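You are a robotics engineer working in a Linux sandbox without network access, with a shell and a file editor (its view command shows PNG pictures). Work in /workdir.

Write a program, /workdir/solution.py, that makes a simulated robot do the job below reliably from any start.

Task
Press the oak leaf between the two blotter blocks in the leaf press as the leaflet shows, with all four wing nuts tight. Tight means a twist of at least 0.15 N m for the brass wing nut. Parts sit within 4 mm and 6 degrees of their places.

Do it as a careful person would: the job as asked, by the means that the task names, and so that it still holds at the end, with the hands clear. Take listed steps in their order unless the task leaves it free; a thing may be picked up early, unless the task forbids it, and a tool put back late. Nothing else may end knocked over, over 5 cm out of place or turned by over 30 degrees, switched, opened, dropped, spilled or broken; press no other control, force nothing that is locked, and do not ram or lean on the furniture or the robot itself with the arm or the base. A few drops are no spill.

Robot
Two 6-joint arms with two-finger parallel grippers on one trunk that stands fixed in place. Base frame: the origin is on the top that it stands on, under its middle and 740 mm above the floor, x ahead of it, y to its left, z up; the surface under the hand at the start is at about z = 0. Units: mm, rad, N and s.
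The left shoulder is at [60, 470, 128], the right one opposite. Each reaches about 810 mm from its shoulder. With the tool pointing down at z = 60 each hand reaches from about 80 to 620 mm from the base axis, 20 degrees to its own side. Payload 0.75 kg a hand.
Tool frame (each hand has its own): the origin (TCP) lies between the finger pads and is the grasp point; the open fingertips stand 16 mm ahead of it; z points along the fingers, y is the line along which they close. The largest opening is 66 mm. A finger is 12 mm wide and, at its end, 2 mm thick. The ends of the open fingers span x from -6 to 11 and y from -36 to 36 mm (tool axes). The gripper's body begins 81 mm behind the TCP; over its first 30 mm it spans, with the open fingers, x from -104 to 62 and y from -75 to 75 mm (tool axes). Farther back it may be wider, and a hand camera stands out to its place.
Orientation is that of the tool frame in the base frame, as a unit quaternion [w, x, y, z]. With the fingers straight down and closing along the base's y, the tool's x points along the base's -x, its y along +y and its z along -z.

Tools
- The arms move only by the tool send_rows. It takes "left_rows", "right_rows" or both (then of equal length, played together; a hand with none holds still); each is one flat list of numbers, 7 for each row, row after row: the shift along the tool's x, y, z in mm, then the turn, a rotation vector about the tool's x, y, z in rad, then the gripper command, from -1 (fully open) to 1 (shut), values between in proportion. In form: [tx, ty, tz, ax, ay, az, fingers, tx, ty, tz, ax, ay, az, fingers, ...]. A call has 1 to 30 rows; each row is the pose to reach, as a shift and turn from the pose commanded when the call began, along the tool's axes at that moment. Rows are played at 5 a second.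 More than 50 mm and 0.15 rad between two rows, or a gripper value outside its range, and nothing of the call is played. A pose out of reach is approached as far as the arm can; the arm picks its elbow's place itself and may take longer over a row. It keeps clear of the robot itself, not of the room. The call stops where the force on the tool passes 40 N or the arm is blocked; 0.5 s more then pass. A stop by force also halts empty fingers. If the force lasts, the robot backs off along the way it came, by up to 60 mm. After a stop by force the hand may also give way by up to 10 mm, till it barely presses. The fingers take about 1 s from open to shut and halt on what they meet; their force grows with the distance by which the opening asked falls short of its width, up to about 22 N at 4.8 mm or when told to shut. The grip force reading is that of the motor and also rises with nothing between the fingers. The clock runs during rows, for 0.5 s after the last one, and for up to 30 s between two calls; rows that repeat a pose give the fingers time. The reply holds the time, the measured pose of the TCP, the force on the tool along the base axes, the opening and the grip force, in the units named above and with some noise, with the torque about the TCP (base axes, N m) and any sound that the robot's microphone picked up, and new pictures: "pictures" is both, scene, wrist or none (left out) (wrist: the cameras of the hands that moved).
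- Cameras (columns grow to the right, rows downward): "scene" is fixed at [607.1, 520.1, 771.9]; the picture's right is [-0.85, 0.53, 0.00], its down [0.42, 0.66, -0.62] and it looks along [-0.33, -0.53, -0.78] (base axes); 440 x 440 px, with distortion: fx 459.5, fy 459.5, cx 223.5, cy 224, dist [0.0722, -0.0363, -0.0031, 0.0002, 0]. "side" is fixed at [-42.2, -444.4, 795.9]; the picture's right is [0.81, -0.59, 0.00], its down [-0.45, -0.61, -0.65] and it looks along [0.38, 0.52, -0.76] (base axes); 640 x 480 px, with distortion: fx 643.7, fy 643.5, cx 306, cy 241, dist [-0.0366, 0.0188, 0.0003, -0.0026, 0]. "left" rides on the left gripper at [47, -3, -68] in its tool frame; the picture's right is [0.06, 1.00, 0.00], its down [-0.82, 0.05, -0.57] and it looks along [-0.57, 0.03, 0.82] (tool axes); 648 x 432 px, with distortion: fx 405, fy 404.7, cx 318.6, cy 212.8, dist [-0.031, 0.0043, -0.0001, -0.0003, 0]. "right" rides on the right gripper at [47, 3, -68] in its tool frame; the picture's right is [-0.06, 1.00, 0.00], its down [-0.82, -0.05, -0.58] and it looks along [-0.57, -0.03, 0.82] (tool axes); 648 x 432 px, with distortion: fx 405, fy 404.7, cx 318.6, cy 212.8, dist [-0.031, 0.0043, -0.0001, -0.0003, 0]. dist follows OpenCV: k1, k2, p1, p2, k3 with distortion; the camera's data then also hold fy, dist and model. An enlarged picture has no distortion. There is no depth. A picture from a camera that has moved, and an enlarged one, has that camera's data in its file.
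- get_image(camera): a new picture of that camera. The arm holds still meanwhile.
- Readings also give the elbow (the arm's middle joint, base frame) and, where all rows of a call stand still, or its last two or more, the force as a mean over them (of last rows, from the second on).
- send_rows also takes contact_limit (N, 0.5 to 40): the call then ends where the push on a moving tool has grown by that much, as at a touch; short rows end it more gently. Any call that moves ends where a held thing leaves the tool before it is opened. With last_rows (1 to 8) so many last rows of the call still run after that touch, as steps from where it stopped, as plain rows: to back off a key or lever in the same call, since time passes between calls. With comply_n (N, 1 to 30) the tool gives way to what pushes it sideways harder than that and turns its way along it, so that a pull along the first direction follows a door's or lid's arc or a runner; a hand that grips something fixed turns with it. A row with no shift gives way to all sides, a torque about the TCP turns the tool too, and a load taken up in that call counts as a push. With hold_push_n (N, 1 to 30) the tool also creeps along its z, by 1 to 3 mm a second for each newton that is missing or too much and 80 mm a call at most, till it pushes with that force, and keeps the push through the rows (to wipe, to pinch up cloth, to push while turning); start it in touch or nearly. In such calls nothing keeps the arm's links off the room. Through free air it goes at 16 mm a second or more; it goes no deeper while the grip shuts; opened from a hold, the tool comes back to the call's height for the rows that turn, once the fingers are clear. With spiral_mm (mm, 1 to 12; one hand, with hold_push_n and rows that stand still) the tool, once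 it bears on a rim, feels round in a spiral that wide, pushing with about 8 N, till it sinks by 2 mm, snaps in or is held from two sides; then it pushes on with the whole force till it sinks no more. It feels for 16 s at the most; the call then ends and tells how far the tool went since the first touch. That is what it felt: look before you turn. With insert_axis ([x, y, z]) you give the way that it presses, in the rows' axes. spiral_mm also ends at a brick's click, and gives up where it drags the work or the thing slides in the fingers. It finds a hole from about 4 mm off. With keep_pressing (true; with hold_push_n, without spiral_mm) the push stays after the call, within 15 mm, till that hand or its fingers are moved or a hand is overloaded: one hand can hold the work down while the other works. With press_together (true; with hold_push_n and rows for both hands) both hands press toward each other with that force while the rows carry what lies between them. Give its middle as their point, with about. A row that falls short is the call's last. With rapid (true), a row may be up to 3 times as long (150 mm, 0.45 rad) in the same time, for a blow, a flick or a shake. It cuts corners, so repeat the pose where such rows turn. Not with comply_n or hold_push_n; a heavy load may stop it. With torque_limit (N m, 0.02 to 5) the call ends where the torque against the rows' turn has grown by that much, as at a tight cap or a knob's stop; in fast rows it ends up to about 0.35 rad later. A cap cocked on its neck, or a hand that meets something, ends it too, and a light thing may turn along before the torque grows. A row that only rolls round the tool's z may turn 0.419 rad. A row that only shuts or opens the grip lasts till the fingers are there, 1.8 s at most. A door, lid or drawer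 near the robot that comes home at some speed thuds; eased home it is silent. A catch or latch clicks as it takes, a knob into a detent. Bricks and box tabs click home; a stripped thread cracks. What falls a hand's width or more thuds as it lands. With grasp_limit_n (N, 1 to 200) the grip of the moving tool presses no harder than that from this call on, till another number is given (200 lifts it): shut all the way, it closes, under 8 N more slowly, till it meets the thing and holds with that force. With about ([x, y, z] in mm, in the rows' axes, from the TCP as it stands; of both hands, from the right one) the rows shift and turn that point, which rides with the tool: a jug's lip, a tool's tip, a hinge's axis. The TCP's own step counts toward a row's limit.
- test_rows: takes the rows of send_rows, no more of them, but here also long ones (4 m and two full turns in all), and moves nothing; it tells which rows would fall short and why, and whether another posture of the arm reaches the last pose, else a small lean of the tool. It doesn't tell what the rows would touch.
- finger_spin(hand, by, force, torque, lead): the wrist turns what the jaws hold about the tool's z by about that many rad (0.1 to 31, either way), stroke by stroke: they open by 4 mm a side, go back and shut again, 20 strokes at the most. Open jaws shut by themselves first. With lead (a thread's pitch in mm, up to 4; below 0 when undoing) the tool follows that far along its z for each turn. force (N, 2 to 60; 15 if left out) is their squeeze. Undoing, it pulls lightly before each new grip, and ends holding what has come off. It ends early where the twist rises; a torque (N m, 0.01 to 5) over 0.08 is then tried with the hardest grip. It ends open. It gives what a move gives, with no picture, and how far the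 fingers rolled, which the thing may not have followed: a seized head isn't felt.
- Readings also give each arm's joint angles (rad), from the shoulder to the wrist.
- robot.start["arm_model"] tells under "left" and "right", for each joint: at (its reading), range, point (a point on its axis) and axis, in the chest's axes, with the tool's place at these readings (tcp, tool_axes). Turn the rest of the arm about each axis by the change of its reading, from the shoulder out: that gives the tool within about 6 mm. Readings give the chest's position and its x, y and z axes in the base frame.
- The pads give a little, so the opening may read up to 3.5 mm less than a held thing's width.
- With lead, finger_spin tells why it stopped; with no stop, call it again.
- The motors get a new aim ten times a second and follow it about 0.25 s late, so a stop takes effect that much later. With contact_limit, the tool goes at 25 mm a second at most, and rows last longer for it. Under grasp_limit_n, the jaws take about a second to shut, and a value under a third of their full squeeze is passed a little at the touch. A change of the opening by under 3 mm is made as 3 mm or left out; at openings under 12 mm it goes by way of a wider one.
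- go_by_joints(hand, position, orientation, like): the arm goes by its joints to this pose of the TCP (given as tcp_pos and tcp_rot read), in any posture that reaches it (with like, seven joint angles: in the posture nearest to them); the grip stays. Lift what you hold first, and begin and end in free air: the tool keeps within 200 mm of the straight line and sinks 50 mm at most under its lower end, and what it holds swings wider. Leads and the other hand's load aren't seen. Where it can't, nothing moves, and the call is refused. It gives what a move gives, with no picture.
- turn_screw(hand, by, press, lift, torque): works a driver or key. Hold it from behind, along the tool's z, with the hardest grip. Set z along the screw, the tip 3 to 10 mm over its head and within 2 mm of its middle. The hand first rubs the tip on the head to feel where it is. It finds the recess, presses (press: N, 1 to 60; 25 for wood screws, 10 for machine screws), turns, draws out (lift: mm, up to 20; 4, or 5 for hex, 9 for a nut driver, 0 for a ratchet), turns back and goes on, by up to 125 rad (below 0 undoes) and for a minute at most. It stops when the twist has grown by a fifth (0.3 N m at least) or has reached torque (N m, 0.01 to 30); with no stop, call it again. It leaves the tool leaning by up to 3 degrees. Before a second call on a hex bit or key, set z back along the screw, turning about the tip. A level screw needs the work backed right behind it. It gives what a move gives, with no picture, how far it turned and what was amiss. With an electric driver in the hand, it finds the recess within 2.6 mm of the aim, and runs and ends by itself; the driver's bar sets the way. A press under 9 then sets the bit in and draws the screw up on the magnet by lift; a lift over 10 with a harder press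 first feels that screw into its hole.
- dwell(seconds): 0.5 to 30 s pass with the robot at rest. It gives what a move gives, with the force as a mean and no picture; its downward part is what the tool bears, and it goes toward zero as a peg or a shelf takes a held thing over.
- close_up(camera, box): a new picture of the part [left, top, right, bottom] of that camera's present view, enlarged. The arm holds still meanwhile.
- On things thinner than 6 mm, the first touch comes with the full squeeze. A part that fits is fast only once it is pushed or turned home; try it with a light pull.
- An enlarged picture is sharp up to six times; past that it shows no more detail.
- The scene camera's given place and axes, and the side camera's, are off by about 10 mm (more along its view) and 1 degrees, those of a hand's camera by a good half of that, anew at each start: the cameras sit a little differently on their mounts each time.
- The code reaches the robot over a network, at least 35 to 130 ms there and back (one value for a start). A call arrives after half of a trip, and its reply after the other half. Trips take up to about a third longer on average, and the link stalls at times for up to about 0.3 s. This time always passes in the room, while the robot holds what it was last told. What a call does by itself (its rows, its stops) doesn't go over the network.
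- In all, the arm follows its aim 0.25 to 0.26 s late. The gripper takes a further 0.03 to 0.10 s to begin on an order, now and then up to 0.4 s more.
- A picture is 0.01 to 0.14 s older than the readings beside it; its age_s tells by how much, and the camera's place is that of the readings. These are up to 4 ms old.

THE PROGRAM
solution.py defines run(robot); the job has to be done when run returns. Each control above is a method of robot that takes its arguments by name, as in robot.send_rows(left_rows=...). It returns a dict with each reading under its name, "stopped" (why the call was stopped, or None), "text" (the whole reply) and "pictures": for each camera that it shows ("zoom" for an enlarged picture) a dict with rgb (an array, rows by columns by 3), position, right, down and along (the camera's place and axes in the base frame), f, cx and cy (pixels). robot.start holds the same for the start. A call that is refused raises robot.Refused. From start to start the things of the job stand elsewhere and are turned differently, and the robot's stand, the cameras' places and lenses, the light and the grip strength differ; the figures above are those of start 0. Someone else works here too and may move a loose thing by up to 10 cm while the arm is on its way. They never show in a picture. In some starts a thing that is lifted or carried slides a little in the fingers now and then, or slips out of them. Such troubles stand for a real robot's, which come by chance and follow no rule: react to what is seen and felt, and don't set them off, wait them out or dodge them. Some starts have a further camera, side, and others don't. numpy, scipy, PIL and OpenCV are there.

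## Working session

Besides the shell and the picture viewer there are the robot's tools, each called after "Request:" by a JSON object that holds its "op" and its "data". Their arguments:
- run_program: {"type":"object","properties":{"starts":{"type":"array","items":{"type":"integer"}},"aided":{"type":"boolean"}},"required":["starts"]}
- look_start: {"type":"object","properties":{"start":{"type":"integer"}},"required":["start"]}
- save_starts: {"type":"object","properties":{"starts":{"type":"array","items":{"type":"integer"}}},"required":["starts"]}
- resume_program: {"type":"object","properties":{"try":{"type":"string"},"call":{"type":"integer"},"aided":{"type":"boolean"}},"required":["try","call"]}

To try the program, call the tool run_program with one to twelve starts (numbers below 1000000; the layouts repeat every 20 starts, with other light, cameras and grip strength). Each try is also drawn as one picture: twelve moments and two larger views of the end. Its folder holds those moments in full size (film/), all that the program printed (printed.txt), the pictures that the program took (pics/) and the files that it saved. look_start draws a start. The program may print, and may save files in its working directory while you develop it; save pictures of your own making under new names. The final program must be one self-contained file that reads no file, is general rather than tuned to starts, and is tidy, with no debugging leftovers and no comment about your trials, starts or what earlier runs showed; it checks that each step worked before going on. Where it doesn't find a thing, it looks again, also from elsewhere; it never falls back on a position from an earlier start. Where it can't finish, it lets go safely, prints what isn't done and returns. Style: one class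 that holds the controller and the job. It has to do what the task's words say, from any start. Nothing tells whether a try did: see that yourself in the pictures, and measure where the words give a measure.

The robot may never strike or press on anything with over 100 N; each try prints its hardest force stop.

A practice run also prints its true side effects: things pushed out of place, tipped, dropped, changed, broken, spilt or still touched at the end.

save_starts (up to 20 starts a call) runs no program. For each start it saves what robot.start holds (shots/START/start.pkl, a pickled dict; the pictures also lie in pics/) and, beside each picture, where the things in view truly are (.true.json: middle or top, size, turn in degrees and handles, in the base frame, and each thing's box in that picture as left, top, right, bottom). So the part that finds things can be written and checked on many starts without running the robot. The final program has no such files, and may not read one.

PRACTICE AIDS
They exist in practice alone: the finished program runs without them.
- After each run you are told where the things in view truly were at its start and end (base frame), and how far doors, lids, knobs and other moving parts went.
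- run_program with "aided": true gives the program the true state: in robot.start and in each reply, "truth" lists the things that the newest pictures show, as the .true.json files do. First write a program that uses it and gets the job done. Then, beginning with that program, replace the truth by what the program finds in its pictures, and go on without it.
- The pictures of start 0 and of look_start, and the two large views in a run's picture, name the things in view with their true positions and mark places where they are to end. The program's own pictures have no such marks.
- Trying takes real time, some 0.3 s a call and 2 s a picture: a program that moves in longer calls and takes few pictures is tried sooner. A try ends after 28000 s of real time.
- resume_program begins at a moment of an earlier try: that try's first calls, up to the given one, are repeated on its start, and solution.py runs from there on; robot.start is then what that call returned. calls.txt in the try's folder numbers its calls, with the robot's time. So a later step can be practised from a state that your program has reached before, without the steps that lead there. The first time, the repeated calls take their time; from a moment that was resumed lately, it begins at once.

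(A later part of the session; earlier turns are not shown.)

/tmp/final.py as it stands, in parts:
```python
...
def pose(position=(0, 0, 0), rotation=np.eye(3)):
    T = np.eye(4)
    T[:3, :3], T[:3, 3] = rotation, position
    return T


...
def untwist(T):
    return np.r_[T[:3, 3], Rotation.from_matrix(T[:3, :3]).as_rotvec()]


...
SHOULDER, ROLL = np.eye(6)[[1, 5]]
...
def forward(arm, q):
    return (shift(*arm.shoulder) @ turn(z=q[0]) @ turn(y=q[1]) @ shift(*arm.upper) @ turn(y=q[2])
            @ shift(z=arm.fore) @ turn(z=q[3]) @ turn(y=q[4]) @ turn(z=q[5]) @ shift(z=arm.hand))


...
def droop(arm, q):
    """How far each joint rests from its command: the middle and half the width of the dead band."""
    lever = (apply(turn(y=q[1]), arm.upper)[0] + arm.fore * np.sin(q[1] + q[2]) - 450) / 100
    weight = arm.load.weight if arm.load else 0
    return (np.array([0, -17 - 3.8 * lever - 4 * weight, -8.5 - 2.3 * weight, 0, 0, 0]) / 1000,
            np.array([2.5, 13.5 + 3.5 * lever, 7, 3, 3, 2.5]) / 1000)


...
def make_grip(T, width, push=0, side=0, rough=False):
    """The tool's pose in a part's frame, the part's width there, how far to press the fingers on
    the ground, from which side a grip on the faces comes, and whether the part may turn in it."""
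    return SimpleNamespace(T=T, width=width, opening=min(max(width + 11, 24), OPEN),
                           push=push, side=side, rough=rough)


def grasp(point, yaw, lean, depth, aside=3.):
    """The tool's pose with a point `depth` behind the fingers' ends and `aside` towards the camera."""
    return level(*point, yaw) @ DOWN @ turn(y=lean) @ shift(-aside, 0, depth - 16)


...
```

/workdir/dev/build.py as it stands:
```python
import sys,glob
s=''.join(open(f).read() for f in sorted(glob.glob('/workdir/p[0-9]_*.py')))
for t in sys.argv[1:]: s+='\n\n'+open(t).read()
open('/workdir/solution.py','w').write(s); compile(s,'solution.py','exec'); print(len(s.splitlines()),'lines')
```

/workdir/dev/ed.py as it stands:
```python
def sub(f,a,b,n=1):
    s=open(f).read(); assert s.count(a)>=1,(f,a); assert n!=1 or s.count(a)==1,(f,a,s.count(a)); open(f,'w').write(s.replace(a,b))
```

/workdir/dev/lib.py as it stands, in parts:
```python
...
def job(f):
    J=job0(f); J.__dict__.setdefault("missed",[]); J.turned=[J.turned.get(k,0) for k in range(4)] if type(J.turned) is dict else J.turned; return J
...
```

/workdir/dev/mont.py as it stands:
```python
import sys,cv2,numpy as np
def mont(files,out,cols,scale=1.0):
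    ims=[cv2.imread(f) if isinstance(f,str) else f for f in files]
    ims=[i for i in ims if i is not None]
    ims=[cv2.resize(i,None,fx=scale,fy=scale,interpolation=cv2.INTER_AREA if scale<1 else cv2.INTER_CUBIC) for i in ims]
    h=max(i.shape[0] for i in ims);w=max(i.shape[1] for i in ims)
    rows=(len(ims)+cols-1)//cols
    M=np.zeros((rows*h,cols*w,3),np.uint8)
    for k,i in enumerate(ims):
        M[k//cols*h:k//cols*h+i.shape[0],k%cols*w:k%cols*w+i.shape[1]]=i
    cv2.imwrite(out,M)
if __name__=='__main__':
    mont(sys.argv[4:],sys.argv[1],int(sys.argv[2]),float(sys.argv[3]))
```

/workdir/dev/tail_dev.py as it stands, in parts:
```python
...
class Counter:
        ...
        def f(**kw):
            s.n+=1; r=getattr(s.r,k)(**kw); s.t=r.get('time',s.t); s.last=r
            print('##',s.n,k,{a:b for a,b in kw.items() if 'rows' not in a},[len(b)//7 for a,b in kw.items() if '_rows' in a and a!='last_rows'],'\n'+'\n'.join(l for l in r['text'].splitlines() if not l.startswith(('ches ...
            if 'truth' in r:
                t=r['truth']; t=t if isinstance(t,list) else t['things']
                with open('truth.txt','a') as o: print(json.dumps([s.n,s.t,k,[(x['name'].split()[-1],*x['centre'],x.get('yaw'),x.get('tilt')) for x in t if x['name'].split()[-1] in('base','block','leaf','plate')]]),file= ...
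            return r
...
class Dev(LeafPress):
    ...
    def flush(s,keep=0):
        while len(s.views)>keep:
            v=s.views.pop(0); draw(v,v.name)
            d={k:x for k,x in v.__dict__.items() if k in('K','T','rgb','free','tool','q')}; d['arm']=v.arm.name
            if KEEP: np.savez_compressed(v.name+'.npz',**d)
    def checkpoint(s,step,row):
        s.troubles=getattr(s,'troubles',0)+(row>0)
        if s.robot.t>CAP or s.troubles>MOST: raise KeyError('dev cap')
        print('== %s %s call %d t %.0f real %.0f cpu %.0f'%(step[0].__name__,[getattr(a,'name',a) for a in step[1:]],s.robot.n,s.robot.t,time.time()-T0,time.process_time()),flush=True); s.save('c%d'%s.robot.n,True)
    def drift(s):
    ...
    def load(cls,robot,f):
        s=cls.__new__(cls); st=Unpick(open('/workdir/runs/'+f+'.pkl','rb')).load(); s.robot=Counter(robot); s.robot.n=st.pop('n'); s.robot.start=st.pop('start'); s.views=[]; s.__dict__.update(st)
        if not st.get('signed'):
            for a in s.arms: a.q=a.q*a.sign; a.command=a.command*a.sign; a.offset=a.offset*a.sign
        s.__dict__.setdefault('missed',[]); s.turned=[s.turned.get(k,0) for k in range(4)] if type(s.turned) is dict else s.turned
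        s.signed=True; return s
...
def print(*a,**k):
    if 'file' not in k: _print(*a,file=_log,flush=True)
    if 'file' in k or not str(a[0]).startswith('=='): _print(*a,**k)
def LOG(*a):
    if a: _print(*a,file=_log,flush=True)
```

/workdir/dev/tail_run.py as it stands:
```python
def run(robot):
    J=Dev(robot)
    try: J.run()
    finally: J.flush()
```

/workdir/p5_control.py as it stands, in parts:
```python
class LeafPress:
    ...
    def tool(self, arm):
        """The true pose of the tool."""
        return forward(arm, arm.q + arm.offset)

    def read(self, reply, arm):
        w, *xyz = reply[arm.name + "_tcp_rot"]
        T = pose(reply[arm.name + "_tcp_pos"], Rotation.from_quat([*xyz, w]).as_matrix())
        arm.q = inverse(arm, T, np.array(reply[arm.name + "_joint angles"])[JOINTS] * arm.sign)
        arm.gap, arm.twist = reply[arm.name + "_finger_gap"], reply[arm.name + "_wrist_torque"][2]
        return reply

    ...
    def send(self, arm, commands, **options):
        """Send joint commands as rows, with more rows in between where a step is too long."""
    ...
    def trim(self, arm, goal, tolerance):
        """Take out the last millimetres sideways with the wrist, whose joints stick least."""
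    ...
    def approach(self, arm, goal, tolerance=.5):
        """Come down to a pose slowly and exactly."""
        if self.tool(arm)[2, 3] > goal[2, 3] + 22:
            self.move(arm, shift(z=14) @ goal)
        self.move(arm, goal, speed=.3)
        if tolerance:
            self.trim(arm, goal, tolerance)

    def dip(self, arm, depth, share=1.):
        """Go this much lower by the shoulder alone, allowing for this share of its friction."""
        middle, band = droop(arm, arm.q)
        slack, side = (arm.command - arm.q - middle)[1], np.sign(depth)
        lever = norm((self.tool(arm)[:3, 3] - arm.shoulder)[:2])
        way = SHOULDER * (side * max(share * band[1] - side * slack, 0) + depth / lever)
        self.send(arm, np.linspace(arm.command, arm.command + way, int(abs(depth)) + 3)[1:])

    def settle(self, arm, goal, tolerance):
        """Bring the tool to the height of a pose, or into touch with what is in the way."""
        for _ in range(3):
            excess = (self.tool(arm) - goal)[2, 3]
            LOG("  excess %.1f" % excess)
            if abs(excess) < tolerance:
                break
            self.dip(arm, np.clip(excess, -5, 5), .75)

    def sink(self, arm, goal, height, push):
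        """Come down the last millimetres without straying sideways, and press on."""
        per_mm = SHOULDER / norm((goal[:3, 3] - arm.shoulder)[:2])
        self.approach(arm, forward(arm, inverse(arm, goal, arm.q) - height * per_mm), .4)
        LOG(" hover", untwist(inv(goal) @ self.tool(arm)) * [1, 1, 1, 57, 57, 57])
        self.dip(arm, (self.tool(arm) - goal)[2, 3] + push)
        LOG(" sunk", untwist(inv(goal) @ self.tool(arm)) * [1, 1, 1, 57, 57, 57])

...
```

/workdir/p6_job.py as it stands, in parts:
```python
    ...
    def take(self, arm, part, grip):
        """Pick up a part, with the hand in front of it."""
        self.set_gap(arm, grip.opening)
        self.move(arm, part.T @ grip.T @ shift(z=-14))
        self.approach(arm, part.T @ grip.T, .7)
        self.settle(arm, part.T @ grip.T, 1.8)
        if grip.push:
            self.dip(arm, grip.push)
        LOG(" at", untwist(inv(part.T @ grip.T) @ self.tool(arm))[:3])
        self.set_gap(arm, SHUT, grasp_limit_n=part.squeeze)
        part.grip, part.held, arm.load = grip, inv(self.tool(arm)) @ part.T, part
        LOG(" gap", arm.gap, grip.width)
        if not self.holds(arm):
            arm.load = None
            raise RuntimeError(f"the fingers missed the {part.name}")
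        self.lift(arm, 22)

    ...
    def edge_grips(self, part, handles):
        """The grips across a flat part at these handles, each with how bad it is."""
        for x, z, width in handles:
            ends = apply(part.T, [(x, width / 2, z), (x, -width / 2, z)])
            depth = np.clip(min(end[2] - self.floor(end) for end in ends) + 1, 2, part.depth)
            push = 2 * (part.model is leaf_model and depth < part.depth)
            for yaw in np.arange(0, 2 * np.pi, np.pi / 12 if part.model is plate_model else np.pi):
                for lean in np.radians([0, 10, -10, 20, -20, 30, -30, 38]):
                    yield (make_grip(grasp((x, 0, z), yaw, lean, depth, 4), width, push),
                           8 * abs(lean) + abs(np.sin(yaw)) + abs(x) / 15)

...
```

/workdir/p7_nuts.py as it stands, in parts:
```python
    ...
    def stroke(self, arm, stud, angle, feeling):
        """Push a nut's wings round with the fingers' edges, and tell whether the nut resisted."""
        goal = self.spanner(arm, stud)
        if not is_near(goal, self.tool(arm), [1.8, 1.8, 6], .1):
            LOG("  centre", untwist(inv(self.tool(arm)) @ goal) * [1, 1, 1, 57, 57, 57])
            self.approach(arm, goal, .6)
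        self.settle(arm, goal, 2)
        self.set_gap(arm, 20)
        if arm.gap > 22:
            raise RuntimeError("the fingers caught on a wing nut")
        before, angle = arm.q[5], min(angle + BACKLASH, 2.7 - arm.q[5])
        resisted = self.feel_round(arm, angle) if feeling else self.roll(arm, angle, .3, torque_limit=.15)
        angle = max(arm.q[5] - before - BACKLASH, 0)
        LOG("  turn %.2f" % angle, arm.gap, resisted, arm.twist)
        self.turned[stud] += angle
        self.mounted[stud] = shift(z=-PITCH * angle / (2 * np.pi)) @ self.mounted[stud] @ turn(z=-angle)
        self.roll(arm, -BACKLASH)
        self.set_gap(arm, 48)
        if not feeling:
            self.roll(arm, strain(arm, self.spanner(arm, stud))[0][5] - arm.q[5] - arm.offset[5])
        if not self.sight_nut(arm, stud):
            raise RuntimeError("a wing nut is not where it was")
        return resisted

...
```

```bash
cd /workdir && head -c 600 runs/070_start140/calls.txt; echo; tail -c 400 runs/070_start140/calls.txt; cat > dev/cmd.py <<'E'
exec(open('/workdir/dev/lib.py').read())
import re
def jac(arm,q):
    T=forward(arm,q); J=[]
    for d in np.eye(6)*1e-5:
        U=forward(arm,q+d); J.append(np.r_[(U-T)[:3,3]/1000,Rotation.from_matrix(U[:3,:3]@T[:3,:3].T).as_rotvec()]/1e-5)
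    return np.array(J)
def data(run,name):
    calls={int(t.split()[0]):t for t in open('runs/%s/texts.txt'%run).read().split('## ')[1:]}
    out=[]
    for c in sorted(int(f.split('/c')[-1][:-4]) for f in glob.glob('runs/%s/c*.pkl'%run)):
        ns=[n for n in calls if n<=c and name+'_tcp_pos' in calls[n]]
        if not ns: continue
        J=job('%s/c%d'%(run,c)); arm=getattr(J,name)
        r={k:json.loads(v) for k,v in re.findall(r'^(%s_[\w ]+): ([-\[\d].*)$'%name,calls[max(ns)],re.M)}
        J.read(r,arm); tau=jac(arm,arm.q)@np.r_[r[name+'_force'],r[name+'_wrist_torque']]
        anchors=[n for n in calls if n<=c and 'go_by_joints' in calls[n][:30] and "'%s'"%name in calls[n][:60]]
        out.append((c,max(anchors,default=0),arm.parked,*(arm.command-arm.q-droop(arm,arm.q)[0])*1000,*tau))
    return np.array(out)
if __name__=='__main__':
    np.set_printoptions(precision=2,suppress=True,linewidth=200)
    for r in data(sys.argv[1],sys.argv[2]): print('%5d %5d %d'%tuple(r[:3]),r[3:9].round(0),r[9:])
E
python3 dev/cmd.py 070_start140 left
```

```text
1 0.8 s go_by_joints
2 1.8 s send_rows
3 1.8 s get_image
4 3.4 s go_by_joints
5 4.4 s send_rows
6 4.5 s get_image
7 7.7 s send_rows
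8 12.1 s send_rows
9 12.2 s get_image
10 17.5 s send_rows
11 22.8 s send_rows
12 22.8 s get_image
13 30.5 s send_rows
14 32.7 s send_rows
15 32.8 s get_image
16 37.9 s send_rows
17 38.0 s get_image
18 41.9 s send_rows
19 41.9 s get_image
20 46.0 s send_rows
21 46.1 s get_image
22 53.6 s send_rows
23 58.0 s send_rows
24 63.3 s send_rows
25 63.3 s get_image
26 70.9 s send_rows
27 73.1 s send_rows
28 73.2 s get_image
29 78.5 s send_rows
30 78.6 s get_image
31 82.5 s 
 s send_rows
1329 1727.6 s send_rows
1330 1728.4 s send_rows
1331 1729.1 s send_rows
1332 1729.9 s send_rows
1333 1730.7 s send_rows
1334 1731.5 s send_rows
1335 1732.8 s send_rows
1336 1732.9 s get_image
1337 1734.5 s send_rows
1338 1735.3 s go_by_joints
1339 1736.6 s send_rows
1340 1737.8 s send_rows
1341 1739.0 s send_rows
1342 1740.1 s send_rows
1343 1741.3 s send_rows
1344 1745.2 s send_rows
  188     0 1 [-4.  3.  2.  0.  0. -2.] [-0.02  0.1  -0.11 -0.03 -0.18 -0.01]
  225     0 1 [-3.  5.  2. -1.  1. -1.] [-0.32  0.16  0.16 -0.29 -0.05 -0.01]
  331     0 1 [-3.  5.  2. -1.  1. -1.] [ 0.18 -0.14 -0.16  0.13  0.02  0.02]
  367     0 1 [-3.  5.  2. -1.  0.  1.] [-0.06 -0.1  -0.27 -0.02 -0.08  0.01]
  452     0 1 [-3.  5.  2. -1.  0.  1.] [-0.32 -0.05 -0.16 -0.25 -0.06  0.01]
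  488     0 1 [-3.  5.  2. -1.  0.  1.] [-0.    0.11  0.18  0.03  0.05  0.01]
  582     0 1 [-3.  5.  2. -1.  0.  1.] [-0.05 -0.27 -0.4  -0.02 -0.07  0.  ]
  603     0 1 [-3.  5.  2. -1.  0.  1.] [-0.16  0.19  0.32 -0.14  0.07  0.  ]
  644     0 0 [  1. -11.  -9.  -2.   4.  -1.] [-0.28  2.53  1.21  0.   -0.35  0.01]
  740     0 0 [  1. -16. -16.  -0.  16.   3.] [-0.02  2.87  0.77  0.05 -1.03 -0.01]
  784     0 0 [  1. -18.   0.  -1.   3.  -1.] [-0.51  2.66  1.36 -0.07 -0.29  0.01]
  820     0 1 [ 3.  1.  1. -3.  5.  5.] [-0.19 -0.   -0.3  -0.16 -0.15  0.01]
  857     0 1 [-1.  1.  4.  1. -0.  1.] [ 0.08 -0.17  0.25  0.03  0.21 -0.03]
  897     0 1 [-3. -0.  5.  2. -1. -0.] [ 0.18  0.06  0.34  0.12  0.2  -0.02]
  944     0 0 [  1.  18. -13.  -1.  12.  -1.] [0.01 1.81 3.88 0.03 2.98 0.04]
  986     0 1 [10.  4. -1. -2.  1. 11.] [-0.08  0.09 -0.19 -0.05 -0.16 -0.01]
 1025     0 1 [ 8.  7. -1. -2.  1.  9.] [ 0.02  0.07  0.24 -0.03  0.07 -0.03]
 1061     0 1 [ 8.  7. -1. -2.  1. 11.] [ 0.09 -0.11 -0.08  0.09  0.04 -0.03]
 1087     0 0 [  2. -14. -14.   1.   8.   0.] [-0.59  2.95  0.83 -0.14 -1.   -0.01]
 1123     0 1 [-0.  3. -5. -5.  4. -2.] [-0.16  0.04 -0.5  -0.13 -0.38  0.01]
 1152     0 1 [-0.  5. -5. -6.  4.  0.] [-0.16  0.09 -0.31 -0.14 -0.27 -0.  ]
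 1186     0 1 [-3.  5. -6. -4.  5. -3.] [-0.09  0.06 -0.1  -0.09 -0.12 -0.  ]
 1225     0 0 [  1.  -8. -31.  -4.  17.  -2.] [-0.22  2.14  0.19 -0.   -1.17  0.01]
 1257     0 1 [-4.  3. -7. -0. 10. -4.] [ 0.22  0.34 -0.39  0.21 -0.52 -0.04]
 1278     0 1 [-4.  3. -7. -0.  9. -2.] [ 0.01  0.18 -0.37  0.02 -0.34  0.  ]
 1306     0 1 [-4.  4. -6. -0.  7. -1.] [-0.12 -0.09 -0.23 -0.07 -0.07  0.  ]
```

```bash
cd /workdir && python3 - <<'E'
import sys; sys.path.insert(0,'dev')
from ed import sub
sub('p5_control.py','''    def settle(self, arm, goal, tolerance):
        """Bring the tool to the height of a pose, or into touch with what is in the way."""
        for _ in range(3):
            excess = (self.tool(arm) - goal)[2, 3]
            LOG("  excess %.1f" % excess)
            if abs(excess) < tolerance:
                break
            self.dip(arm, np.clip(excess, -5, 5), .75)
''','''    def settle(self, arm, goal):
        """Take out an error in height, and ease the shoulder so that it does not creep on."""
        command = arm.command
        for _ in range(3):
            excess = (self.tool(arm) - goal)[2, 3]
            LOG("  excess %.1f" % excess)
            if abs(excess) > 2:
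                self.dip(arm, np.clip(excess, -5, 5), .75)
        if arm.command is not command:
            self.send(arm, [arm.command - SHOULDER * (arm.command - arm.q - droop(arm, arm.q)[0])] * 2)
            LOG("  eased", untwist(inv(goal) @ self.tool(arm))[:3])
''')
sub('p6_job.py','''        self.approach(arm, part.T @ grip.T, .7)
        self.settle(arm, part.T @ grip.T, 1.8)
        if grip.push:
            self.dip(arm, grip.push)
''','''        if grip.push:
            self.sink(arm, part.T @ grip.T, 6, grip.push)
        else:
            self.approach(arm, part.T @ grip.T, .7)
            self.settle(arm, part.T @ grip.T)
''')
sub('p6_job.py','''push = 2 * (part.model''','''push = 3 * (part.model''')
sub('p6_job.py','''                    yield (make_grip(grasp((x, 0, z), yaw, lean, depth, 4), width, push),
''','''                    aside = 4 - 3.5 * np.sign(lean * push)  # on the ground only the lower corner grips
                    yield (make_grip(grasp((x, 0, z), yaw, lean, depth, aside), width, push),
''')
sub('p7_nuts.py','self.settle(arm, goal, 2)','self.settle(arm, goal)')
E
grep -n "approach(" p*.py; cat > dev/tail_tmp.py <<'E'
class Stop(Dev):
    def next_step(s): return None if len(s.stack)>=2 else super().next_step()
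def run(robot):
    J=Stop.load(robot,'066_start112/c125')
    try: J.run()
    finally: J.flush()
E
python3 dev/build.py dev/tail_dev.py dev/tail_tmp.py
```

```text
p5_control.py:107:    def approach(self, arm, goal, tolerance=.5):
p5_control.py:138:        self.approach(arm, forward(arm, inverse(arm, goal, arm.q) - height * per_mm), .4)
p6_job.py:23:            self.approach(arm, part.T @ grip.T, .7)
p6_job.py:72:                self.approach(arm, shift(z=2) @ part.T @ inv(part.held), 1)
p6_job.py:286:        self.approach(arm, shift(z=6) @ begin, 1)
p6_job.py:317:        self.approach(arm, shift(z=2) @ goal @ inv(part.held), 1)
p6_job.py:357:        self.approach(arm, goal @ inv(part.held))
p7_nuts.py:46:        self.approach(arm, grip, 1)
p7_nuts.py:210:        self.approach(arm, goal @ inv(nut.held), 1)
p7_nuts.py:332:                self.approach(arm, self.spanner(arm, stud), .6)
p7_nuts.py:357:            self.approach(arm, goal, .6)
1934 lines
```

Request:
{"op": "resume_program", "data": {"try": "066_start112", "call": 125}}

```text
start 112: the program ran to its end; ended at 771 s after 245 calls; force stops 0; side effects: none; picture: runs/071_start112/film.png
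truly, at the start (base frame, mm): leaf press base middle [323.0, -81.0, 40.0], turned 179.0 degrees; blotter block middle [259.0, 175.0, 26.0], turned -90.0 degrees; blotter block middle [439.0, 177.0, 26.0], turned -90.0 degrees; orange oak leaf middle [349.0, 181.0, 22.0], turned -90.0 degrees; press top plate middle [283.0, -299.0, 43.0], turned -90.0 degrees; brass wing nut middle [388.0, -258.0, 20.0], turned -90.0 degrees; brass wing nut middle [458.0, -258.0, 20.0], turned -90.0 degrees; brass wing nut middle [374.0, -317.0, 16.0], turned -37.0 degrees; brass wing nut middle [459.0, -338.0, 20.0], turned -90.0 degrees; press parts board middle [356.0, -59.0, 11.0], turned -90.0 degrees; leaf press leaflet middle [619.0, -40.0, 133.0], turned -92.0 degrees
truly, at the end (base frame, mm): leaf press base middle [324.0, -81.0, 40.0], turned 179.0 degrees; blotter block middle [324.0, -80.0, 34.0], turned -1.0 degrees; blotter block middle [439.0, 177.0, 26.0], turned -90.0 degrees; orange oak leaf middle [326.0, -80.0, 39.0], turned 179.0 degrees; press top plate middle [283.0, -299.0, 43.0], turned -90.0 degrees; brass wing nut middle [388.0, -259.0, 20.0], turned -90.0 degrees; brass wing nut middle [458.0, -258.0, 20.0], turned -90.0 degrees; brass wing nut middle [374.0, -317.0, 16.0], turned -37.0 degrees; brass wing nut middle [459.0, -338.0, 20.0], turned -90.0 degrees; striped runner middle [391.0, 429.0, 15.0], its own corners [[391.0, 405.0, 1.0], [244.0, 478.0, 25.0], [261.0, 347.0, 1.0], [548.0, 397.0, 1.0]], 25% lying open; press parts board middle [356.0, -59.0, 11.0], turned -90.0 degrees
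Trying again: the lower blotter does not sit in its place
Trying again: the left arm was stopped: stopped in row 19 (left hand): the held thing left the tool; the commanded pose is now the measured one
Trying again: the leaf does not sit in its place
Not done: the upper blotter is not in the press; the top plate is not in the press; 4 wing nuts are not tight
```

```bash
cd /workdir && cat runs/$(ls runs | tail -1)/log.txt | cut -c1-160
```

```text
== add_part ['leaf'] call 125 t 0 real 0 cpu 1
  slanted ['0.85 273']
leaf [318.63 -75.45  41.03 179.49   0.  ]
 rescue ['10.9 0 -3', '11.6 0 -3', '12.9 0 -12', '18.8 0 21', '19.3 0 21', '19.8 0 22']
 refit 0.91 132 [-1.22 -0.82 -0.86 -0.24 -0.29 -0.07]
 hover [ 2.75  0.54 -3.47 -0.15  0.51 -0.49]
 sunk [ 1.32  1.66 -2.19 -0.38  0.66 -0.2 ]
 at [ 1.32  1.66 -2.19]
 gap 41.0 43
 held leaf 0.83 [-1.53  1.11  0.69  0.1  -0.93  0.31] 41.0
== add_part ['leaf'] call 152 t 313 real 65 cpu 13
  slanted ['0.90 289']
leaf [343.36 177.56  23.58 -88.91   0.  ]
 find press 0.96 200 [320.31 -77.78  30.74  -0.61   0.  ]
 press 0.95 216 [ 0.03  0.02 -0.14 -0.04]
 check 1.0 [-0.03 -2.55  0.21 -1.38]
Trying again: the lower blotter does not sit in its place
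 find press 0.77 270 [320.58 -78.18  31.05  -0.61   0.  ]
== add_part ['lower blotter'] call 172 t 361 real 104 cpu 26
  slanted ['0.98 230']
lower blotter [320.01 -80.22  40.   177.91   0.  ]
 rescue ['9.1 0 10', '9.4 0 31', '10.0 0 10', '10.2 0 2', '10.5 0 2', '10.5 0 24']
 refit 1.0 61 [-1.49 -0.1  -1.49  0.02 -0.29  0.06]
  excess 3.1
  excess 1.5
  excess 1.5
  eased [ 3.5  -1.22 -3.78]
 at [ 3.5  -1.22 -3.78]
 gap 55.4 56
Trying again: the left arm was stopped: stopped in row 19 (left hand): the held thing left the tool; the commanded pose is now the measured one
 find press 0.98 341 [320.9  -78.11  30.83  -0.43   0.  ]
== add_part ['lower blotter'] call 200 t 427 real 152 cpu 36
  slanted []
  slanted ['0.91 86']
  slanted ['0.97 217']
lower blotter [270.87  92.68  26.83  61.03   8.  ]
== add_part ['lower blotter'] call 216 t 479 real 203 cpu 60
  level ['1.00 94 0.109']
  slanted ['1.00 222']
lower blotter [271.54  92.63  26.74  61.26   6.26]
 refit 1.0 63 [-0.51  0.04  0.12 -0.04 -0.15  0.11]
  excess -1.1
  excess -1.1
  excess -1.1
 at [-0.52  0.2   0.91]
 gap 55.4 56
 held lower blotter 0.93 [-0.   -0.77 -4.47 -0.36  0.63  0.22] 55.4
 aside 1.0 54 [ 0.48 -0.16 -0.03]
 held lower blotter 1.0 [ 0.   -0.04 -0.07 -0.01 -0.2  -0.01] 55.4
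 press 1.0 24 [ 0.    0.37 -1.77 -0.25]
 put [-0.13 -0.79 -0.05  0.01  0.34  0.01]
 press 1.0 67 [ 0.   -0.04  0.3   0.  ]
 check 1.0 [-0.98 -0.73  1.07  0.28]
== add_part ['leaf'] call 251 t 544 real 258 cpu 69
  level ['0.93 150 0.008']
leaf [342.86 178.01  22.68 -86.83   0.  ]
 refit 0.73 79 [-1.56  0.41  1.74  0.16 -0.54 -0.01]
  excess -0.5
  excess -0.5
  excess -0.5
 at [-0.23 -0.54  0.47]
 gap 51.5 52
 held leaf 0.66 [-2.58  0.11 -0.45 -0.08 -1.46 -1.04] 51.5
 aside 1.0 29 [ 2.87  0.97 -0.01]
 held leaf 0.66 [-0.27  0.01 -0.3   0.07 -0.46 -0.07] 51.5
 press 1.0 26 [-0.    0.07 -0.63 -0.05]
 put [ 0.04  0.14  0.29  0.01  0.24 -0.24]
 press 0.98 115 [ 0.29 -0.21  0.7   0.05]
 check 0.95 [ 0.57 -3.68 -0.65  0.99]
Trying again: the leaf does not sit in its place
 find press 0.97 234 [320.91 -78.1   31.02  -0.46   0.  ]
== add_part ['leaf'] call 285 t 598 real 314 cpu 73
  slanted ['0.91 294']
leaf [ 319.73  -74.64   40.69 -179.79    0.  ]
 rescue ['11.4 0 -3', '12.0 0 -3', '13.6 0 -12', '19.4 0 21', '19.8 0 21', '20.3 0 22']
 refit 0.92 134 [-1.25 -0.49 -0.77 -0.12 -0.22  0.12]
 hover [ 5.19  0.64 -6.04 -0.3   0.11 -0.24]
 sunk [ 2.63  0.88 -1.81  0.2   0.23 -0.32]
 at [ 2.63  0.88 -1.81]
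 gap 41.0 43
 held leaf 0.84 [ 0.31  1.42  1.15  0.19 -0.88 -0.76] 41.0
== add_part ['leaf'] call 314 t 671 real 391 cpu 93
  slanted ['0.90 288']
leaf [343.56 177.15  24.44 -88.79   0.  ]
 find press 0.96 204 [320.61 -77.75  30.55  -0.7    0.  ]
 press 0.97 206 [-0.15  0.05 -0.08  0.08]
 check 1.0 [-0.79 -0.61  0.39  0.28]
== add_part ['leaf'] call 324 t 705 real 427 cpu 112
  level ['0.92 148 0.006']
leaf [343.93 177.24  22.81 -88.79   0.  ]
 refit 0.75 83 [-1.26  0.14  1.21  0.08 -0.58 -0.01]
  excess 2.9
  excess 1.5
  excess 1.5
  eased [ 1.29  0.65 -0.96]
 at [ 1.29  0.65 -0.96]
 gap 51.5 52
 held leaf 0.69 [-0.43  1.02  0.34 -0.23 -0.23  0.21] 51.5
 aside 1.0 31 [1.61 0.32 0.05]
 held leaf 0.67 [-0.1  -0.11 -0.05  0.98 -0.56  0.12] 51.5
 press 1.0 26 [-0.    0.04 -1.69  0.02]
 put [ 0.54 -0.88  2.58 -1.11  0.47  0.08]
 press 0.99 117 [ 0.76 -0.41  0.44 -0.07]
 check 0.97 [ 2.08 -1.25 -0.71  0.2 ]
Not done: the upper blotter is not in the press; the top plate is not in the press; 4 wing nuts are not tight
```

```bash
cd /workdir && python3 - <<'E'
import sys,re; sys.path.insert(0,'dev')
from ed import sub
s=open('p5_control.py').read()
a=s.index('    def dip('); b=s.index('    def sink(')
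s=s[:a]+'''    def dip(self, arm, depth, share=1.):
        """Go this much lower by the shoulder alone, allowing for this share of its friction."""
        middle, band = droop(arm, arm.q)
        slack = (share * band + middle + arm.q - arm.command)[1]
        way = SHOULDER * (max(slack, 0) + depth / norm((self.tool(arm)[:3, 3] - arm.shoulder)[:2]))
        self.send(arm, np.linspace(arm.command, arm.command + way, max(int(depth), 0) + 3)[1:])

    def settle(self, arm, goal):
        """Go on down if the tool has come to rest above a pose."""
        for _ in range(3):
            excess = (self.tool(arm) - goal)[2, 3]
            if excess > 1.8:
                self.dip(arm, min(excess, 5), .75)
                LOG("  excess %.1f -> %.1f" % (excess, (self.tool(arm) - goal)[2, 3]))

'''+s[b:]
open('p5_control.py','w').write(s)
sub('p5_control.py','''        if tolerance:
            self.trim(arm, goal, tolerance)
''','''        self.trim(arm, goal, tolerance)
''')
sub('dev/tail_dev.py','''        print('== %s %s call''','''        if 'truth' in s.robot.start and len(s.stack)>3:
            for cam in s.robot.start['pictures']:
                if cam in('scene','side'): s.robot.get_image(camera=cam)
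        print('== %s %s call''')
E
python3 dev/build.py dev/tail_dev.py dev/tail_run.py; python3 - <<'E'
import json,glob
for k in range(20):
    t=json.load(open(glob.glob('/workdir/shots/%d/pics/*scene.true.json'%k)[0])); t=t if isinstance(t,list) else t['things']
    b=[x for x in t if 'base' in x['name']]
    print(k,[(x['centre'][:2],x['yaw']) for x in b],end=' | ')
E
```

```text
1929 lines
0 [([333.0, 8.0], 13.0)] | 1 [([247.0, 94.0], -55.0)] | 2 [([250.0, 85.0], -7.0)] | 3 [([298.0, 115.0], -29.0)] | 4 [([297.0, 29.0], 25.0)] | 5 [([312.0, 57.0], -72.0)] | 6 [([245.0, -1.0], 31.0)] | 7 [([262.0, -49.0], 174.0)] | 8 [([291.0, 26.0], 1.0)] | 9 [([255.0, 85.0], -90.0)] | 10 [([295.0, 22.0], -62.0)] | 11 [([277.0, -8.0], -179.0)] | 12 [([323.0, -81.0], 179.0)] | 13 [([327.0, 60.0], 93.0)] | 14 [([295.0, 74.0], 14.0)] | 15 [([347.0, 24.0], -11.0)] | 16 [([335.0, 10.0], -9.0)] | 17 [([320.0, 14.0], -176.0)] | 18 [([251.0, 48.0], 66.0)] | 19 [([251.0, 67.0], 104.0)] | 
```

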